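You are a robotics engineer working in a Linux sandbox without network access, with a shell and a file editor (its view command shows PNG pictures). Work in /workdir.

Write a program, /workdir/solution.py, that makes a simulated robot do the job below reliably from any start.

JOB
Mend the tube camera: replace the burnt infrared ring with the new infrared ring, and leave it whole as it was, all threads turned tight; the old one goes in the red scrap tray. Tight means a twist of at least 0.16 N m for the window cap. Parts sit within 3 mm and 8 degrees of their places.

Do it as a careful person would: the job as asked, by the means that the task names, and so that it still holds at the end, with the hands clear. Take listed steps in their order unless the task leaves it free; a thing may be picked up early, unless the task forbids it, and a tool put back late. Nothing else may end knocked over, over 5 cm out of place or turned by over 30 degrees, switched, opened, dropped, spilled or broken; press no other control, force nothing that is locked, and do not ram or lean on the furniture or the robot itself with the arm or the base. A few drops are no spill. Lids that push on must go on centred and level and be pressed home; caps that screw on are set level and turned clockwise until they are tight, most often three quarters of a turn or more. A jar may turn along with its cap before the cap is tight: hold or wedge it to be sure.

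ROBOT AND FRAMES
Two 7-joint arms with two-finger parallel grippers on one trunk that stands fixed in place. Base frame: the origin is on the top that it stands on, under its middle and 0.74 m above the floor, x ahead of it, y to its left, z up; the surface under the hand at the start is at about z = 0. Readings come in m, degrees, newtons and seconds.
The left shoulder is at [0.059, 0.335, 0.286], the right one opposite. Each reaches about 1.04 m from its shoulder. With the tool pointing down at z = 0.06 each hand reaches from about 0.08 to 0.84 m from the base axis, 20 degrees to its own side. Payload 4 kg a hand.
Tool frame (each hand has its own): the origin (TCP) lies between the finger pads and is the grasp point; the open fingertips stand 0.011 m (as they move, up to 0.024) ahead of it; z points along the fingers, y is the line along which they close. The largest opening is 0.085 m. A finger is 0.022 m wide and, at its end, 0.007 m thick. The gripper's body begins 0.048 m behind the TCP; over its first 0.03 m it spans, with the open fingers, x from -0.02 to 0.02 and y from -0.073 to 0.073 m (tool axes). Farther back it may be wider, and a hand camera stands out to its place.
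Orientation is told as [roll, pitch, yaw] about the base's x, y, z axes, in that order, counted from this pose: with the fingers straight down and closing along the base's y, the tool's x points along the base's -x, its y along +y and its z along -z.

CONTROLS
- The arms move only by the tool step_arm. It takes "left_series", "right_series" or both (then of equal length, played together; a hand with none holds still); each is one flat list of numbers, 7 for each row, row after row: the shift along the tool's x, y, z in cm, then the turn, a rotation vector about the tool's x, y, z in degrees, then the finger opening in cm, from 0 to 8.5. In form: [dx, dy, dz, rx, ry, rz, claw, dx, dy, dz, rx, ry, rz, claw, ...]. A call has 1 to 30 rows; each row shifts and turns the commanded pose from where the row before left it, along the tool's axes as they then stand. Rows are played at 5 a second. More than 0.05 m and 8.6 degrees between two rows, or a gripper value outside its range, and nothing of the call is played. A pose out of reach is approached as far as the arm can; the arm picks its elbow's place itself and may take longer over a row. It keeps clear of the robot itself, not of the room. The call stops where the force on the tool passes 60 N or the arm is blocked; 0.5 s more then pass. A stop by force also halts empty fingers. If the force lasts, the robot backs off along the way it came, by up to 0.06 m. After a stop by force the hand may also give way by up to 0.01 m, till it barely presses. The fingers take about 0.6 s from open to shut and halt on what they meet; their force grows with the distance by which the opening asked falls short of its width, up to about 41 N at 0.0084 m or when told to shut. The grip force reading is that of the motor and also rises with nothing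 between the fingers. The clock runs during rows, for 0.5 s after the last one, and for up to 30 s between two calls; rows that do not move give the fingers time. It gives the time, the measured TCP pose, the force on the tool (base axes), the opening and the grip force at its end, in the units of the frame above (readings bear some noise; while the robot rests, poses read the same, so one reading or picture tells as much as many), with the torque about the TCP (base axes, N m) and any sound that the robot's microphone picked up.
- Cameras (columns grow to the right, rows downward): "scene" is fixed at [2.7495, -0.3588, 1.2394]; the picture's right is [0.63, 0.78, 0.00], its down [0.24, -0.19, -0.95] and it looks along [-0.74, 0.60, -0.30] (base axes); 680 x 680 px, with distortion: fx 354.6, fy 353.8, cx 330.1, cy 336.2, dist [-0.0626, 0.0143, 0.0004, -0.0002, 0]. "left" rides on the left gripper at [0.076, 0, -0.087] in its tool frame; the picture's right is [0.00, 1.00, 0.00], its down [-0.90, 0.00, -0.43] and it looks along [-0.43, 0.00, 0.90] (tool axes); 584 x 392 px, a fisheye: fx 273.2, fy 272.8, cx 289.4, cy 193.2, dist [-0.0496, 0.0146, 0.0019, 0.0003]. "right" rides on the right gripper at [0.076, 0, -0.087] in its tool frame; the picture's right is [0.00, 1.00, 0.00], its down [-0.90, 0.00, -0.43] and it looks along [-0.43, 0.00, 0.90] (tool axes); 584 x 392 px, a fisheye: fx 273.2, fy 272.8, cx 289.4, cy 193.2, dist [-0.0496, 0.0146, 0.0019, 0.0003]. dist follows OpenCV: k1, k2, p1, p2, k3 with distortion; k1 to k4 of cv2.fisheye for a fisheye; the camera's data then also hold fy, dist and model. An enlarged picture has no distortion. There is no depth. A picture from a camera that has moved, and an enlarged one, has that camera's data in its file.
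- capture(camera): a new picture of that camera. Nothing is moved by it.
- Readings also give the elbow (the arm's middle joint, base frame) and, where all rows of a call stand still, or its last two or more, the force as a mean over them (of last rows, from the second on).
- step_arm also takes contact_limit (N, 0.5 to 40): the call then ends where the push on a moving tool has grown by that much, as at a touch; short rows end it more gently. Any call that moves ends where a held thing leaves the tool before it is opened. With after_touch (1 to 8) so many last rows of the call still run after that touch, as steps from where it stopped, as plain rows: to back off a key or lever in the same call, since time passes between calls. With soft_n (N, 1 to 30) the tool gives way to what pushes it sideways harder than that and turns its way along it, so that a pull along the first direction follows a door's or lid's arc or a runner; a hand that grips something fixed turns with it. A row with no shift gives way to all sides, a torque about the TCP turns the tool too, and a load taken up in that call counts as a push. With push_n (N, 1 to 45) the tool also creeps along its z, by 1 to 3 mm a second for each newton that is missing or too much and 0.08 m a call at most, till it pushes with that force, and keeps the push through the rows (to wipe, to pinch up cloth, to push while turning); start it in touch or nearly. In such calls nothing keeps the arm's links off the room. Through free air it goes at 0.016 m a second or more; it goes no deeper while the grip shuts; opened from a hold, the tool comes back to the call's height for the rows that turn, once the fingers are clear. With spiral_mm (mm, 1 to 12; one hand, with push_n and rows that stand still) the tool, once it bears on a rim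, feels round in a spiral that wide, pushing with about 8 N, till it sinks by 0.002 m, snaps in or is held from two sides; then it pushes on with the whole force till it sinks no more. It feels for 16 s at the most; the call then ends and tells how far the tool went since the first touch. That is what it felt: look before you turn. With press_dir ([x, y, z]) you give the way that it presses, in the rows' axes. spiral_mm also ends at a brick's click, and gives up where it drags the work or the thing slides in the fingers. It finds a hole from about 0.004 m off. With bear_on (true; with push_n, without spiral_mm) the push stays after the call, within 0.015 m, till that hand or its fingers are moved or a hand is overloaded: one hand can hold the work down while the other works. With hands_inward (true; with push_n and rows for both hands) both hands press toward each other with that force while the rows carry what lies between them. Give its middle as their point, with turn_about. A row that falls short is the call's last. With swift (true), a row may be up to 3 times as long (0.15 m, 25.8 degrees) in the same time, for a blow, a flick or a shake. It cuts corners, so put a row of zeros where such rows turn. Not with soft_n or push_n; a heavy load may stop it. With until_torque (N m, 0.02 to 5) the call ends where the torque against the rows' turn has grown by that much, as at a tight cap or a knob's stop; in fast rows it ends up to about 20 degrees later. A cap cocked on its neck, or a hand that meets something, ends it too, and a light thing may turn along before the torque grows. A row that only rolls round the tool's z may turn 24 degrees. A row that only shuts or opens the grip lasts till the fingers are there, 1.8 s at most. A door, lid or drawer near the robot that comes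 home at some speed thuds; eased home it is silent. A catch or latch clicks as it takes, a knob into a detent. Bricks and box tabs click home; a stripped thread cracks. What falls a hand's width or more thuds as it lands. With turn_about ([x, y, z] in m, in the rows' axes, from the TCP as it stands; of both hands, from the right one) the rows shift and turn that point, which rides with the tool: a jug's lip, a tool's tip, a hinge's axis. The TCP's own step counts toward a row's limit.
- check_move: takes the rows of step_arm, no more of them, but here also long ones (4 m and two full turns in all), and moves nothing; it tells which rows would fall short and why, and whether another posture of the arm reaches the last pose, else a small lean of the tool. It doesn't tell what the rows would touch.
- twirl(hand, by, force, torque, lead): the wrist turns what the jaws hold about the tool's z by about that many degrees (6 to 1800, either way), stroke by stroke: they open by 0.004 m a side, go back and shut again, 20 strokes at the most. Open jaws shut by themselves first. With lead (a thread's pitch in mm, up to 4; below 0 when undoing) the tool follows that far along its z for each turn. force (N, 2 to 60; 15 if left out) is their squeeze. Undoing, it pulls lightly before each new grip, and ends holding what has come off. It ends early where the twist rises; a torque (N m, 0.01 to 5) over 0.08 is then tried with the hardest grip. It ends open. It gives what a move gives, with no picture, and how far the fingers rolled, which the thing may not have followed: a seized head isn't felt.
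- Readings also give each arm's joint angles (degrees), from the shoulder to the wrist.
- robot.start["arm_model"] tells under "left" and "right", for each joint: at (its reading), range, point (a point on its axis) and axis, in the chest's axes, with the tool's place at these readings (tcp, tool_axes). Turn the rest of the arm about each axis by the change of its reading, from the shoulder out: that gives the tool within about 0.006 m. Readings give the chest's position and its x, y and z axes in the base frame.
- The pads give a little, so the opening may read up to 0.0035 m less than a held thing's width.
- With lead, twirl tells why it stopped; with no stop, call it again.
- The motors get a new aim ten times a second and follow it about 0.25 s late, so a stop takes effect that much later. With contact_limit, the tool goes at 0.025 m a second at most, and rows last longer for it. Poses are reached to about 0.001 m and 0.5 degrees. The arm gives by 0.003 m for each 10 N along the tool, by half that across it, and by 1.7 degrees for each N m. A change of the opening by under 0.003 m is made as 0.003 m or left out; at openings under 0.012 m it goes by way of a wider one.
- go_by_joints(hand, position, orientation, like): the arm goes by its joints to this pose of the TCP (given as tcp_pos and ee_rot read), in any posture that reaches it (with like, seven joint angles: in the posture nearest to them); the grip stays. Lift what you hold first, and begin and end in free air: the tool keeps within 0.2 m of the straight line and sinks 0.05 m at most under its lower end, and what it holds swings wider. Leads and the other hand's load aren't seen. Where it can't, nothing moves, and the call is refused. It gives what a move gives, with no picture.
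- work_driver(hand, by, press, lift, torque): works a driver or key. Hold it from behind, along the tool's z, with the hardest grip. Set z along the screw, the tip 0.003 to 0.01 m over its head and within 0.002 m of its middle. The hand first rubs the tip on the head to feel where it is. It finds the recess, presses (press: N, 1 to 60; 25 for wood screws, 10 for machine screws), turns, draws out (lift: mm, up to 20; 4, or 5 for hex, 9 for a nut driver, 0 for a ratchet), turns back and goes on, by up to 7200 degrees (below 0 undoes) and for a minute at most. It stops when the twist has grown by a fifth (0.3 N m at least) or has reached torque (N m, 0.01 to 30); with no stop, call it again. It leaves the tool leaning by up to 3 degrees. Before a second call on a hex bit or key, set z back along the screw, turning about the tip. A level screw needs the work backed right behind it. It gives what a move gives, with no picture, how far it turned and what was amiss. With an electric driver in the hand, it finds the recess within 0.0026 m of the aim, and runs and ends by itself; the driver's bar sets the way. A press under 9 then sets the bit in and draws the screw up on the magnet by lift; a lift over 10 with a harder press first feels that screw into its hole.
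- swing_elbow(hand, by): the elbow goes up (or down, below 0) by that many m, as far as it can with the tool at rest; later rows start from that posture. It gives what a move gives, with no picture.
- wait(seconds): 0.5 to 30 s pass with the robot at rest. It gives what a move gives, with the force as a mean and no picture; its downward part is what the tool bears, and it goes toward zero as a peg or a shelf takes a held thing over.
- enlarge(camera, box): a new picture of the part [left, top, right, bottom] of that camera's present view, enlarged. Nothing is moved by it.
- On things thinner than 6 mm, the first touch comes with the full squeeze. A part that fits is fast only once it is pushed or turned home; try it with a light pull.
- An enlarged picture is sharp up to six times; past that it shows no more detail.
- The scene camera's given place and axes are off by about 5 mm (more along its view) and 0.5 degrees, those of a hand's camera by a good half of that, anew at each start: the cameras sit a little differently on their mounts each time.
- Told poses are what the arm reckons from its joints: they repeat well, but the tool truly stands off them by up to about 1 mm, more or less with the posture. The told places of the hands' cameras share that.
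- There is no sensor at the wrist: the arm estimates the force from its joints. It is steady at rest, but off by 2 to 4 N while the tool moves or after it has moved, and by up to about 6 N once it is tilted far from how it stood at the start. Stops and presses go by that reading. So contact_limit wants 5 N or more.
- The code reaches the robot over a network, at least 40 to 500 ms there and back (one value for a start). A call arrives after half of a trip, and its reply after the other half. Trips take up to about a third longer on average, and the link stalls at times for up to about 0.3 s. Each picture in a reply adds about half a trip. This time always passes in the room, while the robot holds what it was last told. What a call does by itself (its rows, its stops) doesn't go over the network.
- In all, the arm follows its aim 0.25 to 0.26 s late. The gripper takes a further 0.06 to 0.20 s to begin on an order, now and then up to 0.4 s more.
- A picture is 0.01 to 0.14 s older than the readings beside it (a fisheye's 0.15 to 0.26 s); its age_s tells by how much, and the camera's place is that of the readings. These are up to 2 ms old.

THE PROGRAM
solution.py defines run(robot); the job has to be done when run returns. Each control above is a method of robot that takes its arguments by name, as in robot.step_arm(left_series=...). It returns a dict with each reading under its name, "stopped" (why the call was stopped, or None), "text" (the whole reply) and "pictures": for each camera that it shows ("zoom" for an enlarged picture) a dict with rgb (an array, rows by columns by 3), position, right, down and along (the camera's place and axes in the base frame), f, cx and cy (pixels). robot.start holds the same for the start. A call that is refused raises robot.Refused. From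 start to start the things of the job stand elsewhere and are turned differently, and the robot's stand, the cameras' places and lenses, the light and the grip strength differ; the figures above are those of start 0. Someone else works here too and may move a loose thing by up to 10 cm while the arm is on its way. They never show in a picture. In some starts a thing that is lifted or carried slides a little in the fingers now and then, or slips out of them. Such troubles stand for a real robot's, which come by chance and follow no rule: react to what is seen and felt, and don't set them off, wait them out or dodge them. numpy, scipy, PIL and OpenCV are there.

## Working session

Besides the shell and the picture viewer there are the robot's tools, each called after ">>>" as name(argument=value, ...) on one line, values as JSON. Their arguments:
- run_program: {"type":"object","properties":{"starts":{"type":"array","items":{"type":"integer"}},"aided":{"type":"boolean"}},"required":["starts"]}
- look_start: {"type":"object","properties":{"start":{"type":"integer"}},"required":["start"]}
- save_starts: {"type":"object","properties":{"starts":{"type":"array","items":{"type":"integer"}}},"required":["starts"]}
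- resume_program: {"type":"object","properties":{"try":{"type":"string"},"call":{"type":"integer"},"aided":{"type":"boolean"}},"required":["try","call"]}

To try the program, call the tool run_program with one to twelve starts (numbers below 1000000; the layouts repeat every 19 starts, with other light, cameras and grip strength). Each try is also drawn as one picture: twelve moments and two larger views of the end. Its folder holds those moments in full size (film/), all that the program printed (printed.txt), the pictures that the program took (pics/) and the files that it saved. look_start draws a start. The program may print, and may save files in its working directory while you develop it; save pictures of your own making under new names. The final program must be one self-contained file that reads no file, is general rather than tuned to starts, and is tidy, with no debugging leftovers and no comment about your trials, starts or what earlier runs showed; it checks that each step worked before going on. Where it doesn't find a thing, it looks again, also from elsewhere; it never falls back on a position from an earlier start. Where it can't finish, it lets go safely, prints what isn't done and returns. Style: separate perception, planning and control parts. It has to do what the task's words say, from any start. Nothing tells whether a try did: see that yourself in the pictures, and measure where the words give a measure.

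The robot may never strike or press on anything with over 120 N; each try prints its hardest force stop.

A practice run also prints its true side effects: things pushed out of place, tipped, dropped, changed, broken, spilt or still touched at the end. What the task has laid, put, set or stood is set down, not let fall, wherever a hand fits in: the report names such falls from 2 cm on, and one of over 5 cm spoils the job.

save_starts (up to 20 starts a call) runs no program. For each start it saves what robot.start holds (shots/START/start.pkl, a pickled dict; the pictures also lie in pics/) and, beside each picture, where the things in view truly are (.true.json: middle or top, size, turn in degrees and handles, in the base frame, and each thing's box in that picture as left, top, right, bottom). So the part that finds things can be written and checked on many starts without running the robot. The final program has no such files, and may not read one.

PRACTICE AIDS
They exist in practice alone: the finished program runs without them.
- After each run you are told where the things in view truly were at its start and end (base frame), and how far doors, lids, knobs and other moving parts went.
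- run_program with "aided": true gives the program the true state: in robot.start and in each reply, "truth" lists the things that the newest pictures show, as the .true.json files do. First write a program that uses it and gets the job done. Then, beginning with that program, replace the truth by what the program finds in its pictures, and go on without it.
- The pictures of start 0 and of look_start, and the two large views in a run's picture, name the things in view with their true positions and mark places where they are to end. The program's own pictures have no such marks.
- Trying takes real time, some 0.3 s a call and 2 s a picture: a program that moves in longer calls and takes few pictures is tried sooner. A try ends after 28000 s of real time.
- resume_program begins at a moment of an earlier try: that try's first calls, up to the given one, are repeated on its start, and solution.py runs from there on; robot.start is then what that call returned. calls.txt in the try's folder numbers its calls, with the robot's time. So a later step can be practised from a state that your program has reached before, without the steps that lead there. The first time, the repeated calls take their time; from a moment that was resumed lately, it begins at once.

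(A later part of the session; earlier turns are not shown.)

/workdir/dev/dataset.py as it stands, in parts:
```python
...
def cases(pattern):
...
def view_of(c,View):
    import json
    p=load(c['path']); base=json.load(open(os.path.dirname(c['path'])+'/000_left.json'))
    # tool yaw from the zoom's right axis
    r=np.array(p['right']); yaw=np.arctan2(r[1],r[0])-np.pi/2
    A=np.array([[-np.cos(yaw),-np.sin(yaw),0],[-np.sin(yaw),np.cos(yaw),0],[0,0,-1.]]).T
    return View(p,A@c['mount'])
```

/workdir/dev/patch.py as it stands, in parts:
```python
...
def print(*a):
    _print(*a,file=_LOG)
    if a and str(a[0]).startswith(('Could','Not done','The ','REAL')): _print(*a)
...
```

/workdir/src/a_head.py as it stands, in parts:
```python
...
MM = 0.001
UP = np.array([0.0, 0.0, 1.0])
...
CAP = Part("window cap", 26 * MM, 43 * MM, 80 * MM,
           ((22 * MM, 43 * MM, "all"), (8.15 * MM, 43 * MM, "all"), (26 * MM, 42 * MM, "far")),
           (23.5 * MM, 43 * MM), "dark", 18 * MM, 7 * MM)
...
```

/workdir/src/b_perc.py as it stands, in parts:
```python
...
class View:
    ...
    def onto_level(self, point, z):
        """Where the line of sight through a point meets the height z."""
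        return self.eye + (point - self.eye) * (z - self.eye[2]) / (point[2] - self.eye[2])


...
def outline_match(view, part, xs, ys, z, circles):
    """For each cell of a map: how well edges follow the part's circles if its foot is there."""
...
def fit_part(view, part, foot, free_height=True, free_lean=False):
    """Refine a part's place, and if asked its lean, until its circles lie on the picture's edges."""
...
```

```bash
cd /workdir && cat src/e_job.py
```

```text
# =============================================================================
# The job
# =============================================================================

TRIES = 5
LOOK_HEIGHT = 45 * MM       # of the TCP over a part that is looked at
CAP_TORQUE = 0.28           # N m
STARTED = {CAP: THREAD_LENGTH + 3 * MM, COLLAR: 5.8 * MM}      # so far over their seats these parts have gone in
NUDGES = np.vstack([np.zeros(3), MM * heading(np.array([0, 180, 90, 270]))])        # for a part that does not go in


class Job:
    def __init__(self, robot):
        self.worker, self.holder = Worker(robot), Holder(robot)
        self.worker.partner, self.holder.partner = self.holder, self.worker
        self.eye = Eye(self.worker)
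        shoulder = np.add(robot.start["chest position"], robot.start["arm_model"]["left"]["point"][1])
        self.scene = Scene(shoulder)
        self.tube_home = None       # where the tube camera stood, if it had to be brought nearer
        self.lamp_angle = 0.0       # of the lamps in the tube camera
        self.yaws = {}              # at which loose parts were set down

    def steps(self):
        return [("find the tube camera, the new ring and the tray", self.survey),
                ("take hold of the tube camera", self.hold_tube),
                ("bring the tube camera within reach", lambda: self.bring_within(PULL_REACHES[0])),
                ("measure the tube camera", self.calibrate),
                ("take off the sun shade", lambda: self.remove(SHADE)),
                ("unscrew the window cap", lambda: self.remove(CAP)),
                ("take off the lens collar", lambda: self.remove(COLLAR)),
                ("take off the lamp diffuser", lambda: self.remove(DIFFUSER)),
                ("lay the burnt ring in the scrap tray", self.scrap_old_ring),
                ("fit the new ring", lambda: self.install(NEW_RING)),
                ("fit the lamp diffuser", lambda: self.install(DIFFUSER)),
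                ("fit the lens collar", lambda: self.install(COLLAR)),
                ("screw the window cap tight", lambda: self.install(CAP)),
                ("press on the sun shade", lambda: self.install(SHADE)),
                ("leave the tube camera in its place", self.leave_tube)]

    # ---- getting about and finding things -----------------------------------

    def fly(self, position, yaw, opening=None):
        """Take the working hand to a pose, over whatever stands near the way. Returns whether it got there."""
        worker = self.worker
        height = self.scene.safe_height(worker.aim, position) + worker.droop
        if worker.aim[2] < height - 5 * MM:
            worker.glide(at_height(worker.aim, height))
        worker.opening = worker.opening if opening is None else opening
        worker.go(at_height(position, max(height, position[2])), yaw)
        return height < position[2] + MM or not worker.feel(position, step=5 * MM)

    def views(self):
        """Wide pictures of the bench, from one viewpoint after another."""
        for position, yaw in VIEWPOINTS:
            self.fly(self.scene.nearest_in_reach(np.array(position)), yaw, None if self.worker.load else FULL_OPENING)
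            yield self.eye.wide()

    def spot_part(self, view, part, z):
        """Where a wide picture shows a part, as confirmed by an enlarged one; or None."""
        for _, foot in likely_places(view, part, z):
            fix = self.eye.measure(part, foot, 10 * MM, 8 * MM)
            if fix and abs(fix.foot[2] - z) < 20 * MM:
                return fix.foot
        return None

    def spot_tube(self, view):
        shade = self.spot_part(view, SHADE, BOARD_TOP + SHADE.seat)
        return None if shade is None else at_height(shade, BOARD_TOP)

    def survey(self):
        scene = self.scene
        self.holder.get_ready()
        self.worker.get_ready()
        ring = None
        for count, view in enumerate(self.views(), 1):
            scene.bare |= bare_ground(view)
            scene.tray = find_tray(view, 0.3) or scene.tray
            scene.tube = self.spot_tube(view) if scene.tube is None else scene.tube
            ring = self.spot_part(view, NEW_RING, BOARD_TOP) if ring is None else ring
            if count >= 2 and scene.tray and scene.tube is not None and ring is not None:
                scene.loose[NEW_RING] = ring
                return
        raise Trouble("not all of them are in sight")

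    def search(self, part):
        """Find a loose part that is not where it was thought to be."""
        for view in self.views():
            foot = self.spot_part(view, part, BOARD_TOP / 2)
            if foot is not None:
                self.scene.loose[part] = foot
                return
        raise Trouble(f"the {part.name} is nowhere to be seen")

    # ---- the tube camera's body ---------------------------------------------

    def tube_has_moved(self):
        """Look at the tube camera again and note its place."""
        scene, before = self.scene, self.scene.tube
        fix = self.eye.measure(SHADE, scene.seat(SHADE), 12 * MM, 8 * MM)
        if fix:
            scene.tube = at_height(fix.foot, before[2])
        else:
            scene.tube = next((tube for tube in map(self.spot_tube, self.views()) if tube is not None), None)
        if scene.tube is None:
            raise Trouble("the tube camera is nowhere to be seen")
        return fix is None or gap(scene.tube, before) > 8 * MM

    def watch_tube(self):
        self.fly(self.scene.nearest_in_reach(self.scene.tube + np.array([-0.03, 0.04, 0.24])), 180.0)

    def grip_body(self):
        """One approach of the holding hand, watched from above. Returns whether it holds the body."""
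        scene, holder = self.scene, self.holder
        self.watch_tube()
        self.tube_has_moved()
        holder.glide(holder.place_for(scene.tube, 0.16, 0.11), sideways())
        if self.tube_has_moved():
            return False
        for back, up in ((0.075, 5 * MM), (0.0, 0.0)):
            if holder.feel(holder.place_for(scene.tube, back, up), step=5 * MM) or self.tube_has_moved():
                holder.withdraw()
                return False
        scene.tube_held = holder.clasp()
        if not scene.tube_held:
            holder.withdraw()
        return scene.tube_held

    def hold_tube(self):
        if not any(self.grip_body() for _ in range(TRIES)):
            raise Trouble("the right hand did not get hold of its body")

    def skim_tube(self, spot):
        """Carry the tube camera low over the bench, stand it down, and let it settle in a new grip."""
        scene, holder = self.scene, self.holder
        low = np.array(scene.part_obstacles() + scene.tray_obstacles())
        near = gap_to_way(low, scene.tube, spot) < low[:, 2] + TUBE.radius + 5 * MM
        lift = np.max(low[near, 3], initial=BOARD_TOP) + 8 * MM - scene.tube[2]
        start, holder.load = holder.position, TUBE
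        holder.move(start + lift * UP, step=4 * MM)
        holder.move(start + at_height(spot - scene.tube, lift), step=0.012, contact_limit=2 * TOUCH_FORCE)
        for _ in range(TRIES):
            if holder.position[2] > start[2] + 2 * MM:
                holder.feel(at_height(holder.aim, start[2] - 4 * MM))
        scene.tube = at_height(scene.tube + holder.position - start, BOARD_TOP)
        holder.regrip()

    def settle_tube(self):
        """Make sure that the tube camera stands on the bench after a pull at it."""
        if not self.holder.regrip():
            raise Trouble("the tube camera has left the right hand")

    def carry_tube(self, spot):
        scene = self.scene
        for _ in range(TRIES):
            self.watch_tube()
            try:
                self.skim_tube(spot)
                self.watch_tube()
                moved = self.tube_has_moved()
            except Slipped:
                moved = True
            if moved or not self.holder.holds():
                self.holder.withdraw()
                scene.tube_held = False
                self.hold_tube()
            if gap(scene.tube, spot) < 12 * MM:
                return
        raise Trouble("the tube camera could not be carried")

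    def bring_within(self, reach):
        """Bring the tube camera that near to the working arm's shoulder. Returns whether it had to be moved."""
        scene = self.scene
        spot = scene.tube if gap(scene.tube, scene.shoulder) <= reach else scene.tube_spot(reach - 15 * MM)
        if gap(spot, scene.tube) < 15 * MM:
            return False
        self.tube_home = scene.tube if self.tube_home is None else self.tube_home
        self.carry_tube(spot)
        return True

    def calibrate(self):
        """Find the true axis and height of the tube camera, and with them the error of the camera's mount.

        That error cancels between looks from opposite sides; the height is felt with the fingertips.
        """
        scene = self.scene
        feet = []
        for yaw in (WORK_YAW + 180, WORK_YAW):
            self.fly(scene.seat(SHADE) + (SHADE.height + LOOK_HEIGHT) * UP, yaw, FULL_OPENING)
            fix = self.eye.measure(SHADE, scene.seat(SHADE), 12 * MM, 8 * MM)
            if fix is None:
                raise Trouble("the sun shade's rim does not show")
            feet.append(fix.foot)
        scene.tube = np.mean(feet, axis=0) - SHADE.seat * UP
        foot = at_height(scene.tube, self.feel_top(SHADE) - SHADE.height)
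        self.eye.mount_error += downward(WORK_YAW).T @ (foot - at_height(feet[1], np.mean(feet, axis=0)[2]))
        scene.tube = foot - SHADE.seat * UP

    def feel_top(self, part):
        """The height at which the fingertips touch the top of a part on the tube camera."""
        worker = self.worker
        opening = max(2 * part.radius - 10 * MM, 16 * MM)
        top = self.scene.seat(part) + (part.height + fingertip_reach(opening)) * UP
        self.fly(at_height(top, max(worker.aim[2], top[2] + 12 * MM)), worker.yaw, opening)
        if not worker.feel(top - 10 * MM * UP):
            raise Trouble(f"the fingertips did not meet the {part.name}")
        return worker.position[2] - fingertip_reach(opening)

    def find_axis(self):
        """Note where the tube camera's axis now is, by its topmost round mark."""
        scene = self.scene
        mark = CAP if CAP in scene.built_in else LENS
        fix = self.eye.measure(mark, scene.seat(mark), 8 * MM, 0.0)
        if fix:
            scene.tube = at_height(fix.foot, scene.tube[2])
        return fix is not None

    def leave_tube(self):
        if self.tube_home is not None:
            self.carry_tube(self.tube_home)
        self.fly(self.scene.nearest_in_reach(self.scene.tube + np.array([-0.08, 0.15, 0.27])), WORK_YAW, FULL_OPENING)
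        self.holder.withdraw()
        self.scene.tube_held = False

    # ---- taking and setting down parts --------------------------------------

    def grasp(self, part, foot, on_ground=False):
        """Come down round a part and shut the fingers. Returns whether they hold it."""
        worker = self.worker
        worker.glide(at_height(foot, worker.aim[2]))
        if on_ground and part.bite < 5 * MM:
            tips = foot + fingertip_reach(worker.opening) * UP
            if not worker.feel(tips - 10 * MM * UP) or worker.position[2] > tips[2] + 4 * MM:
                return False
            worker.move(foot + (worker.position[2] - tips[2] + hang(part)) * UP)
        elif worker.feel(foot + hang(part) * UP):
            return False
        worker.grip(2 * part.radius - part.squeeze)
        if worker.holds() and -5 * MM < worker.width - 2 * part.radius < 2 * MM:
            worker.load = part
            return True
        worker.release(wide_opening(part))
        return False

    def pick_up(self, part):
        """Take a loose part, wherever it now is."""
        scene, worker = self.scene, self.worker
        bumps = []
        for _ in range(2 * TRIES):
            if part not in scene.loose:
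                self.search(part)
            place = scene.loose[part]
            yaw = scene.best_yaw(part, place, self.yaws.get(part, WORK_YAW), bumps)
            self.fly(place + (part.height + LOOK_HEIGHT) * UP, yaw, wide_opening(part))
            fix = self.eye.measure(part, place, 12 * MM, 6 * MM)
            if fix is None:
                del scene.loose[part]
                continue
            scene.loose[part] = fix.foot
            if gap(fix.foot, place) > 8 * MM:
                continue
            if self.grasp(part, fix.foot, on_ground=True):
                del scene.loose[part]
                worker.glide(worker.aim + 15 * MM * UP, step=8 * MM)
                return
            bumps += [(*(place + sign * worker.opening / 2 * heading(yaw + 90))[:2], 5 * MM, place[2] + 0.02)
                      for sign in (-1, 1)]
        raise Trouble(f"the {part.name} could not be picked up")

    def measure_held(self, part):
        return self.eye.measure(part, self.worker.position - hang(part) * UP, 6 * MM, 9 * MM, likely_level=True)

    def set_down(self, part, spot, yaw, levels):
        """Lower the held part till it stands, and let go if that is at one of the levels. Returns whether it did."""
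        worker = self.worker
        if not self.fly(at_height(spot, max(levels) + hang(part) + 25 * MM), yaw):
            return False
        held = self.measure_held(part)
        offset = held.foot - worker.position if held else -hang(part) * UP
        touched = worker.feel(at_height(worker.aim, min(levels) - offset[2] - 10 * MM))
        foot = worker.position + offset
        if not touched or foot[2] > max(levels) + 5 * MM:
            return False
        worker.release(wide_opening(part) - 4 * MM)
        worker.glide(at_height(worker.aim, foot[2] + part.height + LOOK_HEIGHT), step=0.02)
        self.scene.loose[part], self.yaws[part] = foot, yaw
        return True

    def park(self, part):
        scene = self.scene
        for _ in range(TRIES):
            spot = scene.parking_spot(part)
            if self.set_down(part, spot, scene.best_yaw(part, spot, WORK_YAW), (0.0, BOARD_TOP)):
                return
            scene.mark(spot, 0.04, False)
        raise Trouble(f"the {part.name} could not be set down")

    # ---- taking the tube camera apart ---------------------------------------

    def inspect(self, part):
        """Look at the tube camera from close above. Returns the part's place on it, or None."""
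        scene = self.scene
        top = max(scene.tube_top(), scene.seat(part)[2] + part.height)
        self.fly(at_height(scene.tube, top + LOOK_HEIGHT), WORK_YAW, wide_opening(part))
        fix = self.eye.measure(part, scene.seat(part) + 3 * MM * UP, 8 * MM, 8 * MM)
        if fix is None or fix.foot[2] < scene.seat(part)[2] - 5 * MM:
            return None
        scene.tube = at_height(fix.foot, scene.tube[2])
        return fix

    def pull_shade(self):
        """Pull at the shade while the other hand bears down on the body. Returns whether it came loose."""
        worker, holder = self.worker, self.holder
        fix = self.inspect(SHADE)
        if fix is None:
            return False
        worker.glide(worker.aim, self.scene.pulling_axes())
        if not self.grasp(SHADE, fix.foot):
            return False
        start, rest, idle = worker.aim, holder.aim, worker.force[2]
        limit = worker.position[2] - holder.position[2] + 7 * MM
        worker.load = None

        def loose():
            return worker.position[2] - holder.position[2] > limit

        for _ in range(7):
            if loose() or worker.move(worker.aim + 4 * MM * UP, step=2 * MM) or loose():
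                break
            holder.move(rest - GIVE * max(idle - worker.force[2] - 3, 0.0) * UP, step=4 * MM)
        came_loose = loose()
        worker.move(start + (4 * MM if came_loose else 0.0) * UP, step=3 * MM)
        holder.move(rest, step=4 * MM)
        worker.release(wide_opening(SHADE))
        self.settle_tube()
        return came_loose

    def loosen_shade(self):
        """Get the shade out of its catch and leave it loose on the tube camera."""
        for reach in PULL_REACHES:
            if self.bring_within(reach):
                self.calibrate()
            if self.pull_shade():
                return
        raise Trouble("it does not come out of its catch")

    def unscrew_cap(self, torque):
        """Turn the cap back till it is off its thread or stands against that torque, and end holding it."""
        for _ in range(TRIES):
            if self.worker.twirl(-1080, force=30, torque=torque):
                break
        self.worker.grip(2 * CAP.radius - CAP.squeeze)

    def take_off(self, part):
        """Take the topmost part off the tube camera."""
        scene, worker = self.scene, self.worker
        for attempt in range(TRIES):
            if part is SHADE:
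                self.loosen_shade()
            fix = self.inspect(part)
            if fix is None or not self.grasp(part, fix.foot):
                continue
            if part is OLD_RING:
                self.lamp_angle = fix.lamp_angle
            if part is CAP:
                self.unscrew_cap(0.5 + 0.25 * attempt)
            start = worker.aim
            scene.built_in.remove(part)
            if not worker.move(at_height(start, scene.tube_top() + hang(part) + 10 * MM), step=5 * MM,
                               contact_limit=2 * TOUCH_FORCE):
                return
            scene.built_in.append(part)
            worker.feel(start)
            worker.release(wide_opening(part))
            self.settle_tube()
        raise Trouble(f"the {part.name} could not be taken off")

    def take(self, part):
        """Get a part into the fingers, from the tube camera or from the bench."""
        if part in self.scene.built_in:
            self.take_off(part)
        elif self.worker.load is None:
            self.pick_up(part)

    def find_slipped(self, part):
        """A part that slipped has fallen back on the tube camera, or lies somewhere on the bench."""
        scene = self.scene
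        if part not in scene.built_in:
            scene.built_in.append(part)
        if self.inspect(part) is None:
            scene.built_in.remove(part)
            self.search(part)

    def remove(self, part):
        for _ in range(TRIES):
            try:
                self.take_off(part)
                self.park(part)
            except Slipped:
                self.find_slipped(part)
            if part in self.scene.loose:
                return
        raise Trouble(f"the {part.name} keeps slipping")

    def look_at_tray(self):
        """Note where the tray is, as seen from straight above."""
        scene = self.scene
        for _ in range(TRIES):
            before = scene.tray.middle
            self.fly(scene.nearest_in_reach(at_height(before + 0.04 * heading(WORK_YAW), 0.16)), WORK_YAW)
            tray = find_tray(self.eye.wide(), 0.2)
            scene.tray = tray or next(filter(None, (find_tray(view, 0.3) for view in self.views())), scene.tray)
            if tray and gap(tray.middle, before) < 0.025:
                return
        raise Trouble("the scrap tray is nowhere to be seen")

    def lay_in_tray(self):
        scene = self.scene
        for _ in range(TRIES):
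            self.look_at_tray()
            spot = at_height(scene.tray.middle, BOARD_TOP + 4 * MM)
            yaw = scene.best_yaw(OLD_RING, spot, WORK_YAW + wrap(scene.tray.turn, 180))
            if self.set_down(OLD_RING, spot, yaw, (4 * MM, spot[2])):
                return
        raise Trouble("the burnt ring could not be laid in the tray")

    def scrap_old_ring(self):
        scene = self.scene
        for _ in range(TRIES):
            try:
                self.take(OLD_RING)
                self.lay_in_tray()
            except Slipped:
                self.find_slipped(OLD_RING)
                continue
            if self.eye.measure(OLD_RING, scene.loose[OLD_RING], 12 * MM, 6 * MM, likely_level=True) is None:
                self.search(OLD_RING)
            self.look_at_tray()
            if scene.in_tray(scene.loose[OLD_RING]):
                return
        raise Trouble("the burnt ring does not lie in the tray")

    # ---- building it up again -----------------------------------------------

    def slide_on(self, part):
        """Line the held part up with the tube camera and lower it till it bears. Returns whether it went in."""
        scene, worker = self.scene, self.worker
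        beside = at_height(scene.tube + 0.06 * heading(WORK_YAW), scene.tube_top() + hang(part) + 17 * MM)
        self.fly(beside, WORK_YAW)
        if not self.find_axis():
            return False
        held = self.measure_held(part)
        if held is None:
            return False
        grip = worker.measured_axes.T @ (held.foot - worker.position)
        turn = wrap(self.lamp_angle - held.lamp_angle, 360 / LAMP_COUNT) if part.lamps else 0.0
        upright = Rotation.from_rotvec(np.cross(held.axis, UP)).as_matrix()
        axes = Rotation.from_euler("z", turn, degrees=True).as_matrix() @ upright @ downward(WORK_YAW)
        over = at_height(scene.tube, scene.tube_top() + 8 * MM) - axes @ grip
        seated = scene.seat(part) - axes @ grip
        worker.glide(at_height(over, max(over[2], worker.aim[2])), axes)
        for nudge in NUDGES:
            if nudge.any():
                worker.move(over + nudge)
            worker.feel(seated + nudge - 2 * MM * UP)
            if worker.position[2] < seated[2] + STARTED.get(part, 3 * MM):
                return True
            worker.move(over, step=8 * MM)
        return False

    def tighten_cap(self):
        """Returns whether the cap came tight."""
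        for _ in range(TRIES):
            stopped = self.worker.twirl(1500, force=20, torque=CAP_TORQUE)
            if stopped and "torque asked" in stopped:
                return True
        return False

    def press_shade(self, snaps):
        """Press the held shade down, harder and harder. Returns whether more than so many snaps were heard."""
        for force in (25, 35, 45):
            self.worker.push(force)
            if self.worker.snaps > snaps:
                return True
        return False

    def fit(self, part):
        """Put the held part on the tube camera, make it fast and check it. Returns whether all of that worked."""
        scene, worker = self.scene, self.worker
        snaps = worker.snaps
        if not self.slide_on(part):
            return False
        worker.load = None
        scene.built_in.append(part)
        fast = self.tighten_cap() if part is CAP else self.press_shade(snaps) if part is SHADE else True
        worker.release(wide_opening(part))
        fix = self.inspect(part) or self.inspect(part)
        if fix is None:
            raise Slipped(f"the {part.name} does not show on its seat")
        return fast and abs(fix.foot[2] - scene.seat(part)[2]) < 2.2 * MM

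    def install(self, part):
        for _ in range(TRIES):
            try:
                self.take(part)
                if self.fit(part):
                    return
            except Slipped:
                self.find_slipped(part)
        raise Trouble(f"the {part.name} does not go on")

    # ---- giving up ----------------------------------------------------------

    def let_go(self):
        """Set down what the working hand holds, and take both hands away."""
        worker = self.worker
        try:
            if worker.load:
                self.park(worker.load)
            worker.release(min(worker.width + 16 * MM, FULL_OPENING))
            worker.move(self.scene.nearest_in_reach(at_height(worker.aim, max(worker.aim[2], 0.22))))
        finally:
            if self.scene.tube_held:
                self.holder.withdraw()


def run(robot):
    job = Job(robot)
    steps = job.steps()
    for number, (name, step) in enumerate(steps):
        try:
            step()
        except (Trouble, robot.Refused) as trouble:
            print(f"Could not {name}: {trouble}.")
            print("Not done: " + "; ".join(name for name, _ in steps[number:]) + ".")
            try:
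                job.let_go()
            except (Trouble, robot.Refused) as second:
                print(f"The hands could not be cleared: {second}.")
            return
    print("The tube camera is mended and the burnt ring lies in the scrap tray.")
```

```bash
cd /workdir && cat dev/patch.py && cat dev/ed.py && cat dev/dataset.py && ls dev && ls runs | tail -30 && python3 dev/stats.py 'runs/023_*'
```

```text
# ---------------- DEV PATCH ----------------
import time as _time
np.set_printoptions(precision=4, suppress=True, linewidth=200)
_LOG=open('log.txt','w',buffering=1); _print=print
def print(*a):
    _print(*a,file=_LOG)
    if a and str(a[0]).startswith(('Could','Not done','The ','REAL')): _print(*a)
_T0=_time.time(); _N=[0]; _TRUTH={}
_call=Hand.call
def _logcall(self, control, **a):
    st=_call(self, control, **a); _N[0]+=1; r=self.reply
    for t in r.get('truth',[]) or []:
        if 'centre' in t: _TRUTH[t['name']]=(t,_N[0])
    if control in('step_arm','twirl') or st or 'heard' in r['text']:
        k={x:y for x,y in a.items() if not x.endswith('series') and x!='hand'}
        n=len(a.get(self.side+'_series',[]))//7
        heard=[l for l in r['text'].split('\n') if 'heard' in l or 'rolled' in l]
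        print('   #%d T%.0f t%.0f %s %s n%d %s p%s r%s F%s Tz%.2f w%.1f g%.1f j7 %.0f %s %s'%(_N[0],_time.time()-_T0,r['time'],self.side[0],control[:4],n,k or '',self.position,self.reading('ee_rot'),self.force,self.reading('ft_torque')[2],self.width*1000,self.reading('grasp_force'),self.reading('joint angles')[6],('STOP '+(st[:16] if 'as much as was asked' in st else st[:300])) if st else '',heard or ''))
    return st
Hand.call=_logcall
def _logcam(self, control, **a):
    r=getattr(self.robot, control)(camera=self.side, **a); _N[0]+=1
    for t in r.get('truth',[]) or []:
        if 'centre' in t: _TRUTH[t['name']]=(t,_N[0])
    if control=='capture': print('  #%d capture'%_N[0])
    return r['pictures']
Hand.call_camera=_logcam
_meas=Eye.measure
def _logmeas(self, part, guess, spread, rise, likely_level=False):
    f=_meas(self, part, guess, spread, rise, likely_level)
    name='tube camera' if part is LENS else part.name; s=''
    if name in _TRUTH and _TRUTH[name][1]==_N[0]:
        t=_TRUTH[name][0]; tf=np.array([*t['centre'][:2],t['foot_top_z'][1 if part is LENS else 0]])
        s=' true %s yaw %s tilt %s'%(tf,t['yaw'],t['tilt'])+(' ERR %s'%np.round((f.foot-tf)*1000,1) if f else '')
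    print('  #%d MEAS %s guess %s -> %s%s'%(_N[0],part.name,guess,('%s lean %s sup %.2f lamp %.1f'%(f.foot,np.round(np.degrees(f.axis[:2]),1),f.support,f.lamp_angle)) if f else 'NONE',s)+' ARGS %g %g %s'%(spread,rise,likely_level))
    if f is None and s and _FALLBACK and gap(tf,guess)<spread and abs(tf[2]-guess[2])<0.008 and t['tilt']<10:
        print('  FALLBACK'); f=Fix(tf,UP,1.0,wrap(t['yaw'],30))
    return f
_FALLBACK=False
Eye.measure=_logmeas
def _wrap(cls,name):
    fn=getattr(cls,name)
    def g(self,*a,**k):
        d=' '.join(x.name if isinstance(x,Part) else str(x) for x in a if not isinstance(x,(View,list)))
        print('>',name,d)
        try: r=fn(self,*a,**k)
        except Trouble as e: print('<',name,'RAISED',type(e).__name__,e); raise
        if r is not None and not isinstance(r,Fix): print('<',name,r)
        return r
    setattr(cls,name,g)
for _n in [n for n in vars(Job) if callable(getattr(Job,n)) and n not in('__init__','steps','fly','views','inspect','find_axis','spot_tube','tube_has_moved','measure_held','take','watch_tube')]: _wrap(Job,_n)
for _n in ('parking_spot','tube_spot','best_yaw'): _wrap(Scene,_n)
_cal=Job.calibrate
def _c(self):
    _cal(self); print('MOUNT',self.eye.mount_error*1000,'tube',self.scene.tube)
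Job.calibrate=_c
_run=run
def run(robot):
    t=_time.time(); _run(robot); print('REAL %.0f s, calls %d'%(_time.time()-t,_N[0]))
def sub(path, old, new):
    s=open(path).read(); assert s.count(old)==1, (path, s.count(old), old[:60]); open(path,'w').write(s.replace(old,new))
def between(path, start, end, new):
    s=open(path).read(); assert s.count(start)==1,(start,s.count(start)); a=s.index(start); b=s.index(end,a); open(path,'w').write(s[:a]+new+s[b:])
A,B,C,D,J=['src/%s.py'%n for n in('a_head','b_perc','c_plan','d_ctrl','e_job')]
import re,glob,os,sys,numpy as np
sys.path.insert(0,'dev'); from vw import load
def arr(s): return np.array([float(x) for x in s.split()])
def cases(pattern):
    for d in sorted(glob.glob(pattern)):
        f=d+'/log.txt' if os.path.exists(d+'/log.txt') else d+'/printed.txt'
        mount=np.zeros(3)
        calls=[int(l.split()[0]) for l in open(d+'/calls.txt') if l.split()[-1] in('enlarge','capture')]
        files=dict(zip(calls,[x for x in sorted(glob.glob(d+'/pics/*.png'),key=lambda x:int(os.path.basename(x).split('_')[0])) if '/000_' not in x]))
        for l in open(f):
            m=re.match(r'MOUNT \[(.*?)\]',l)
            if m: mount=arr(m.group(1))/1000
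            m=re.match(r'\s+#(\d+) MEAS (.*?) guess \[(.*?)\] -> (NONE|\[(.*?)\] lean \[(.*?)\] sup ([\d.]+))(.*? true \[(.*?)\] yaw (\S+) tilt (\S+))?',l)
            if not m: continue
            p=files.get(int(m.group(1)),'')
            if 'zoom' not in p: continue
            a=re.search(r'ARGS (\S+) (\S+) (\S+)',l)
            yield dict(run=os.path.basename(d),n=int(m.group(1)),name=m.group(2),guess=arr(m.group(3)),found=None if m.group(4)=='NONE' else arr(m.group(5)),
                       sup=float(m.group(7) or 0),true=arr(m.group(9)) if m.group(9) else None,tilt=float(m.group(11) or 0),path=p,mount=mount,
                       args=(float(a.group(1)),float(a.group(2)),a.group(3)=='True') if a else None)
def view_of(c,View):
    import json
    p=load(c['path']); base=json.load(open(os.path.dirname(c['path'])+'/000_left.json'))
    # tool yaw from the zoom's right axis
    r=np.array(p['right']); yaw=np.arctan2(r[1],r[0])-np.pi/2
    A=np.array([[-np.cos(yaw),-np.sin(yaw),0],[-np.sin(yaw),np.cos(yaw),0],[0,0,-1.]]).T
    return View(p,A@c['mount'])
base.py
base2.py
dataset.py
e1.py
e2.py
e3.py
e4.py
ed.py
layouts.py
meas.py
mont.py
patch.py
short.py
stat.py
stats.py
t1.py
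t2.py
t3.py
t4.py
t5.py
t6.py
t7.py
t8.py
t9.py
vw.py
x1.py
020_start21
020_start23
020_start26
020_start27
020_start28
020_start30
020_start31
020_start32
020_start33
020_start34
020_start35
020_start36
022_start33
022_start36
022_start38
022_start55
022_start57
022_start6
023_start41
023_start42
023_start43
023_start45
023_start46
023_start47
023_start48
023_start50
023_start51
023_start54
023_start74
023_start76
SLID 023_start41 89 window cap [ 1.1 -0.1 -4.8] tilt 0.0 err [-1.   0.4  1. ] 0.78
SLID 023_start42 92 window cap [ -0.4   0.  -10.5] tilt 0.0 err None 0.0
NONE 023_start42 92 window cap [ -0.4   0.  -10.5] 0.0
SLID 023_start42 98 window cap [  1.1   0.1 -11.4] tilt 1.0 err None 0.0
NONE 023_start42 98 window cap [  1.1   0.1 -11.4] 1.0
NONE 023_start45 9 sun shade [-7.  1.  0.] 0.0
SLID 023_start45 106 window cap [-0.1 -0.1 -2.5] tilt 1.0 err [-0.4  0.9  0.5] 0.85
SLID 023_start46 184 lamp diffuser [ 0.4 -0.6  4.8] tilt 0.0 err [-0.1  0.2  0.6] 0.79
SLID 023_start47 69 sun shade [-0.1 -0.2 -5.6] tilt 1.0 err [0.7 0.  1.6] 0.86
SLID 023_start50 101 window cap [ 0.3 -0.1 -3.5] tilt 1.0 err [0.3 0.5 0.9] 0.95
SLID 023_start51 88 window cap [ 0.2  0.7 -3.3] tilt 1.0 err None 0.0
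NONE 023_start51 88 window cap [ 0.2  0.7 -3.3] 1.0
SLID 023_start54 87 window cap [ 0.  -0.5 -3.2] tilt 1.0 err [-0.1  0.   1.9] 0.81
NONE 023_start74 90 window cap [-0.2 -1.  -1.7] 1.0
('burnt infrared ring', False) 24 mean [0.  0.2 0.7] sd [0.5 0.4 1. ] max [1.1 1.1 4.7] minsup 0.8
('burnt infrared ring', True) 12 mean [-0.1  0.2  0.5] sd [0.6 0.7 0.6] max [1.  1.1 1.2] minsup 0.81
('lamp diffuser', False) 37 mean [-0.   0.1  0.2] sd [0.5 0.4 0.3] max [1.3 1.1 0.8] minsup 0.84
('lamp diffuser', True) 24 mean [-0.1  0.2  0.3] sd [0.6 0.5 0.5] max [1.3 1.  1.3] minsup 0.73
('lens', False) 48 mean [-0.   0.1  0.2] sd [0.6 0.4 0.3] max [1.5 1.1 0.9] minsup 0.88
('lens collar', False) 38 mean [-0.1  0.3  0.1] sd [0.5 0.4 0.3] max [1.4 1.1 1. ] minsup 0.82
('lens collar', True) 24 mean [-0.2  0.4 -0. ] sd [0.6 0.6 0.6] max [1.2 1.8 1.5] minsup 0.81
('new infrared ring', False) 24 mean [-0.1  0.1  0.6] sd [0.4 0.5 0.3] max [1.1 0.9 1.2] minsup 0.78
('new infrared ring', True) 12 mean [0.1 0.1 0.7] sd [0.5 0.5 0.5] max [1.  0.9 1.4] minsup 0.83
('sun shade', False) 50 mean [-0.1  0.2  0.2] sd [0.4 0.4 0.3] max [1.2 1.  0.8] minsup 0.97
('sun shade', True) 24 mean [-0.   0.1  0.3] sd [0.5 0.4 0.5] max [1.1 0.9 1.6] minsup 0.78
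('window cap', False) 50 mean [-0.1  0.2  0.2] sd [0.6 0.5 0.4] max [1.4 1.4 1.7] minsup 0.97
('window cap', True) 21 mean [0.1 0.2 0.8] sd [0.6 0.5 0.6] max [1.3 1.1 2.4] minsup 0.71
start41 settle_tube | tw-780 | tw-351!the twist a | tw850 | tw218!the twist a | push25 | push35*
start42 settle_tube | grasp False | tw-960 | tw-170!it has come | set_down False | set_down False | tw860 | tw219!the twist a | push25*
start43 settle_tube | tw-770 | tw-360!it has come | search window cap | tw850 | tw219!the twist a | push25*
start45 carry_tube | settle_tube | tw-780 | tw-360!it has come | tw840 | tw219!the twist a | push25 | push35* | carry_tube
start46 settle_tube | tw-960 | tw-170!it has come | diffuser:2:True | tw860 | tw193!the twist a | push25*
start47 settle_tube | tw-780 | tw-350!it has come | tw860 | tw193!the twist a | push25 | push35*
start48 settle_tube | tw-770 | tw-360!it has come | collar:3:True | tw850 | tw219!the twist a | push25 | push35*
start50 carry_tube | settle_tube | tw-780 | tw-350!it has come | find_slipped lens collar | search lens collar | collar:3:True | tw850 | tw219!the twist a | push25 | push35* | carry_tube
start51 settle_tube | tw-780 | tw-360!it has come | tw870 | tw193!the twist a | push25*
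start54 settle_tube | tw-780 | tw-357!the twist a | grasp False | collar:3:True | tw860 | tw219!the twist a | push25*
start74 settle_tube | tw-760 | tw-360!it has come | tw860 | tw218!the twist a | push25 | push35*
start76 settle_tube | tw-800 | tw-370!it has come | tw870 | tw193!the twist a | push25*
```

```bash
cd /workdir && cat > dev/h1.py <<'EOF'
import sys; sys.path.insert(0,'dev')
import numpy as np
src=''.join(open('src/%s.py'%n).read() for n in('a_head','b_perc'))
exec(src)
from dataset import cases, view_of
np.set_printoptions(precision=1, suppress=True, linewidth=200)
for c in cases('runs/02[023]_*'):
    if c['name']!='window cap' or not c['args'] or not c['args'][2] or c['true'] is None: continue
    v=view_of(c,View)
    part=CAP; guess=c['guess']; spread,rise=6*MM,9*MM
    cell = 0.5 * MM
    steps = np.arange(-spread, spread + cell / 2, cell)
    top = guess + part.height * UP
    layers = int(np.ceil(rise / (0.03 * (v.eye[2] - top[2]))))
    out=[]
    for z in guess[2] + np.linspace(-rise, rise, 2 * layers + 1):
        middle = v.onto_level(top, z + part.height)
        match = outline_match(v, part, middle[0] + steps, middle[1] + steps, z, part.circles)
        i, j = np.unravel_index(match.argmax(), match.shape)
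        s=np.array([middle[0] + steps[i], middle[1] + steps[j], z])
        f=fit_part(v,part,s,True)
        out.append('%.2f/%.2f'%(match.max(),f.support))
    ft=fit_part(v,part,c['true'],True)
    print(c['run'],c['n'],'true-guess',(c['true']-guess)*1000,'found' if c['found'] is not None else 'NONE ',c['sup'],'fromtruth %.2f'%ft.support,'eyeh %.0f'%((v.eye[2]-top[2])*1000),' '.join(out))
EOF
python3 dev/h1.py
```

```text
020_start21 83 true-guess [-0.8 -0.4 -6. ] found 0.91 fromtruth 0.72 eyeh 83 0.52/0.72 0.66/0.72 0.83/0.72 0.76/0.72 0.55/0.45 0.49/0.41 0.45/0.37 0.38/0.41 0.32/0.32
020_start21 227 true-guess [-0.4 -0.3 -0.6] found 0.94 fromtruth 0.84 eyeh 82 0.52/0.35 0.59/0.78 0.66/0.84 0.83/0.84 0.85/0.84 0.72/0.84 0.55/0.37 0.55/0.43 0.48/0.44
020_start23 85 true-guess [-0.2 -0.2 -1.2] found 0.8 fromtruth 0.80 eyeh 80 0.52/0.38 0.60/0.34 0.66/0.80 0.82/0.80 0.84/0.80 0.71/0.80 0.60/0.35 0.55/0.47 0.48/0.42
020_start27 83 true-guess [-0.4  0.9 -5.1] found 0.77 fromtruth 0.76 eyeh 77 0.67/0.77 0.77/0.76 0.85/0.77 0.76/0.77 0.57/0.41 0.58/0.47 0.53/0.45 0.46/0.44 0.41/0.40
020_start27 242 true-guess [-0.2 -0.2 -1.9] found 0.79 fromtruth 0.79 eyeh 78 0.52/0.39 0.61/0.40 0.67/0.80 0.85/0.79 0.84/0.79 0.63/0.80 0.56/0.44 0.54/0.46 0.47/0.42
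020_start28 86 true-guess [-0.1 -0.2 -1.4] found 0.86 fromtruth 0.84 eyeh 90 0.57/0.52 0.61/0.84 0.71/0.85 0.84/0.84 0.86/0.84 0.77/0.84 0.62/0.38 0.59/0.42 0.53/0.41
020_start30 88 true-guess [-0.4 -0.3 -2.4] found 0.88 fromtruth 0.73 eyeh 83 0.50/0.32 0.56/0.72 0.72/0.73 0.84/0.73 0.79/0.73 0.56/0.42 0.57/0.39 0.58/0.42 0.53/0.48
020_start30 267 true-guess [-0.3  0.1 -1.4] found 0.81 fromtruth 0.82 eyeh 83 0.50/0.66 0.56/0.82 0.62/0.82 0.77/0.82 0.84/0.82 0.69/0.82 0.56/0.33 0.50/0.42 0.43/0.39
020_start31 100 true-guess [ 0.1 -0.7 -2.7] found 0.89 fromtruth 0.76 eyeh 90 0.54/0.39 0.59/0.62 0.68/0.76 0.87/0.76 0.87/0.76 0.72/0.76 0.60/0.39 0.59/0.43 0.55/0.42
020_start32 86 true-guess [ 1.4 -0.2 -3.6] found 0.85 fromtruth 0.84 eyeh 76 0.65/0.84 0.69/0.84 0.83/0.84 0.83/0.84 0.64/0.84 0.57/0.45 0.55/0.40 0.49/0.41 0.48/0.30
020_start33 97 true-guess [ 0.5 -1.1 -1.4] found 0.87 fromtruth 0.87 eyeh 80 0.48/0.30 0.56/0.39 0.63/0.87 0.81/0.87 0.79/0.87 0.62/0.87 0.55/0.29 0.52/0.52 0.45/0.53
020_start33 291 true-guess [ 0.  -0.2 -1.5] found 0.8 fromtruth 0.80 eyeh 79 0.54/0.42 0.60/0.61 0.68/0.80 0.85/0.80 0.83/0.80 0.62/0.80 0.55/0.36 0.52/0.45 0.46/0.41
020_start34 86 true-guess [ 0.3 -0.2 -1.4] found 0.75 fromtruth 0.76 eyeh 82 0.57/0.37 0.63/0.76 0.69/0.77 0.82/0.77 0.85/0.77 0.74/0.76 0.58/0.41 0.60/0.47 0.51/0.46
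020_start34 230 true-guess [-0.6 -0.7 -1.1] found 0.75 fromtruth 0.80 eyeh 82 0.48/0.33 0.53/0.39 0.62/0.80 0.77/0.80 0.85/0.80 0.77/0.79 0.56/0.80 0.56/0.39 0.51/0.46
020_start35 88 true-guess [-0.3  0.1 -1.8] found 0.87 fromtruth 0.87 eyeh 83 0.59/0.38 0.64/0.87 0.70/0.87 0.87/0.86 0.86/0.86 0.71/0.86 0.62/0.38 0.60/0.36 0.55/0.36
020_start35 256 true-guess [ 0.3 -0.1 -0.2] found 0.87 fromtruth 0.84 eyeh 83 0.50/0.84 0.57/0.84 0.65/0.84 0.79/0.84 0.87/0.84 0.76/0.84 0.58/0.32 0.58/0.39 0.52/0.44
023_start41 89 true-guess [ 1.1 -0.1 -4.8] found 0.78 fromtruth 0.80 eyeh 79 0.66/0.79 0.70/0.80 0.83/0.80 0.79/0.80 0.58/0.44 0.58/0.44 0.54/0.49 0.47/0.43 0.45/0.37
023_start41 230 true-guess [ 0.6 -1.5 -1.5] found 0.71 fromtruth 0.78 eyeh 79 0.48/0.43 0.55/0.45 0.63/0.78 0.81/0.78 0.81/0.78 0.64/0.78 0.57/0.45 0.52/0.41 0.47/0.40
023_start42 92 true-guess [ -0.4   0.  -10.5] NONE  0.0 fromtruth 0.85 eyeh 83 0.38/0.22 0.38/0.28 0.38/0.31 0.41/0.28 0.34/0.28 0.29/0.23 0.28/0.16 0.27/0.27 0.26/0.22
023_start42 98 true-guess [  1.1   0.1 -11.4] NONE  0.0 fromtruth 0.85 eyeh 82 0.43/0.25 0.42/0.26 0.42/0.33 0.45/0.30 0.38/0.32 0.30/0.19 0.28/0.15 0.25/0.22 0.25/0.28
023_start42 242 true-guess [-0.3 -1.1  0.4] found 0.76 fromtruth 0.79 eyeh 82 0.48/0.34 0.54/0.79 0.61/0.80 0.76/0.79 0.85/0.79 0.79/0.79 0.60/0.79 0.56/0.33 0.52/0.30
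023_start43 87 true-guess [-0.3  0.2 -2.3] found 0.88 fromtruth 0.70 eyeh 84 0.55/0.42 0.60/0.63 0.70/0.70 0.81/0.70 0.80/0.70 0.60/0.70 0.55/0.37 0.51/0.42 0.45/0.45
023_start43 236 true-guess [-0.6  0.1 -1. ] found 0.87 fromtruth 0.87 eyeh 84 0.48/0.37 0.53/0.49 0.60/0.87 0.79/0.87 0.85/0.87 0.71/0.87 0.55/0.87 0.54/0.48 0.44/0.50
023_start45 106 true-guess [-0.1 -0.1 -2.5] found 0.85 fromtruth 0.70 eyeh 83 0.59/0.41 0.67/0.71 0.77/0.70 0.86/0.70 0.82/0.70 0.62/0.70 0.58/0.39 0.56/0.43 0.51/0.46
023_start45 247 true-guess [-0.3 -0.6 -0.6] found 0.85 fromtruth 0.79 eyeh 82 0.50/0.41 0.58/0.41 0.65/0.79 0.82/0.79 0.84/0.79 0.72/0.79 0.58/0.32 0.54/0.47 0.48/0.37
023_start46 86 true-guess [ 0.7 -0.8 -2.3] found 0.85 fromtruth 0.85 eyeh 81 0.55/0.85 0.60/0.85 0.74/0.85 0.80/0.85 0.75/0.85 0.55/0.31 0.56/0.47 0.53/0.47 0.46/0.48
023_start46 230 true-guess [-0.6 -0.8 -0.2] found 0.73 fromtruth 0.76 eyeh 81 0.49/0.30 0.54/0.31 0.62/0.77 0.77/0.76 0.85/0.76 0.74/0.76 0.56/0.41 0.56/0.41 0.47/0.44
023_start47 89 true-guess [ 0.   0.7 -2.4] found 0.75 fromtruth 0.42 eyeh 83 0.53/0.41 0.62/0.40 0.62/0.78 0.77/0.78 0.82/0.78 0.74/0.78 0.59/0.37 0.55/0.41 0.55/0.39
023_start47 230 true-guess [-0.5 -0.5  0.6] found 0.78 fromtruth 0.77 eyeh 82 0.48/0.39 0.50/0.37 0.58/0.80 0.67/0.78 0.85/0.77 0.81/0.77 0.61/0.77 0.56/0.42 0.52/0.39
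023_start48 92 true-guess [-0.5  0.3 -1.6] found 0.88 fromtruth 0.87 eyeh 86 0.56/0.40 0.61/0.87 0.77/0.87 0.83/0.88 0.79/0.87 0.64/0.87 0.54/0.42 0.53/0.44 0.47/0.47
023_start48 239 true-guess [-0.8 -0.6 -0.3] found 0.87 fromtruth 0.94 eyeh 87 0.50/0.36 0.55/0.94 0.64/0.94 0.80/0.94 0.86/0.94 0.77/0.94 0.57/0.94 0.57/0.44 0.49/0.47
023_start50 101 true-guess [ 0.3 -0.1 -3.5] found 0.95 fromtruth 0.95 eyeh 89 0.56/0.95 0.64/0.95 0.85/0.95 0.89/0.95 0.77/0.95 0.59/0.44 0.52/0.42 0.48/0.33 0.45/0.40
023_start50 268 true-guess [-0.1 -0.1 -0.2] found 0.94 fromtruth 0.92 eyeh 88 0.50/0.92 0.56/0.92 0.66/0.92 0.83/0.92 0.85/0.92 0.73/0.92 0.56/0.33 0.57/0.32 0.50/0.34
023_start51 88 true-guess [ 0.2  0.7 -3.3] NONE  0.0 fromtruth 0.68 eyeh 85 0.59/0.44 0.65/0.61 0.73/0.67 0.85/0.68 0.77/0.67 0.60/0.43 0.57/0.41 0.56/0.44 0.49/0.44
023_start51 229 true-guess [ 0.5 -0.5 -0.1] found 0.77 fromtruth 0.78 eyeh 85 0.48/0.39 0.54/0.50 0.63/0.78 0.73/0.78 0.84/0.78 0.72/0.78 0.57/0.52 0.55/0.44 0.50/0.45
023_start54 87 true-guess [ 0.  -0.5 -3.2] found 0.81 fromtruth 0.77 eyeh 83 0.60/0.44 0.65/0.61 0.77/0.77 0.86/0.77 0.80/0.77 0.61/0.44 0.59/0.39 0.57/0.45 0.50/0.45
023_start54 241 true-guess [ 0.3 -0.1 -0.5] found 0.79 fromtruth 0.82 eyeh 83 0.51/0.32 0.55/0.34 0.62/0.82 0.71/0.82 0.87/0.82 0.81/0.82 0.59/0.82 0.57/0.46 0.54/0.46
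023_start74 90 true-guess [-0.2 -1.  -1.7] NONE  0.0 fromtruth 0.76 eyeh 86 0.55/0.36 0.61/0.39 0.74/0.76 0.86/0.76 0.82/0.76 0.66/0.76 0.60/0.36 0.56/0.44 0.52/0.42
023_start74 231 true-guess [-0.5  0.3  0.3] found 0.81 fromtruth 0.85 eyeh 86 0.48/0.41 0.53/0.82 0.63/0.85 0.82/0.85 0.88/0.85 0.78/0.85 0.55/0.85 0.56/0.42 0.50/0.41
023_start76 85 true-guess [ 1.4  0.5 -1.9] found 0.87 fromtruth 0.73 eyeh 85 0.59/0.56 0.66/0.73 0.78/0.73 0.86/0.73 0.80/0.73 0.59/0.73 0.58/0.52 0.53/0.45 0.49/0.44
023_start76 226 true-guess [ 0.1  0.2 -0.8] found 0.85 fromtruth 0.96 eyeh 85 0.53/0.38 0.63/0.96 0.73/0.97 0.86/0.96 0.85/0.96 0.72/0.96 0.58/0.47 0.58/0.46 0.50/0.49
```

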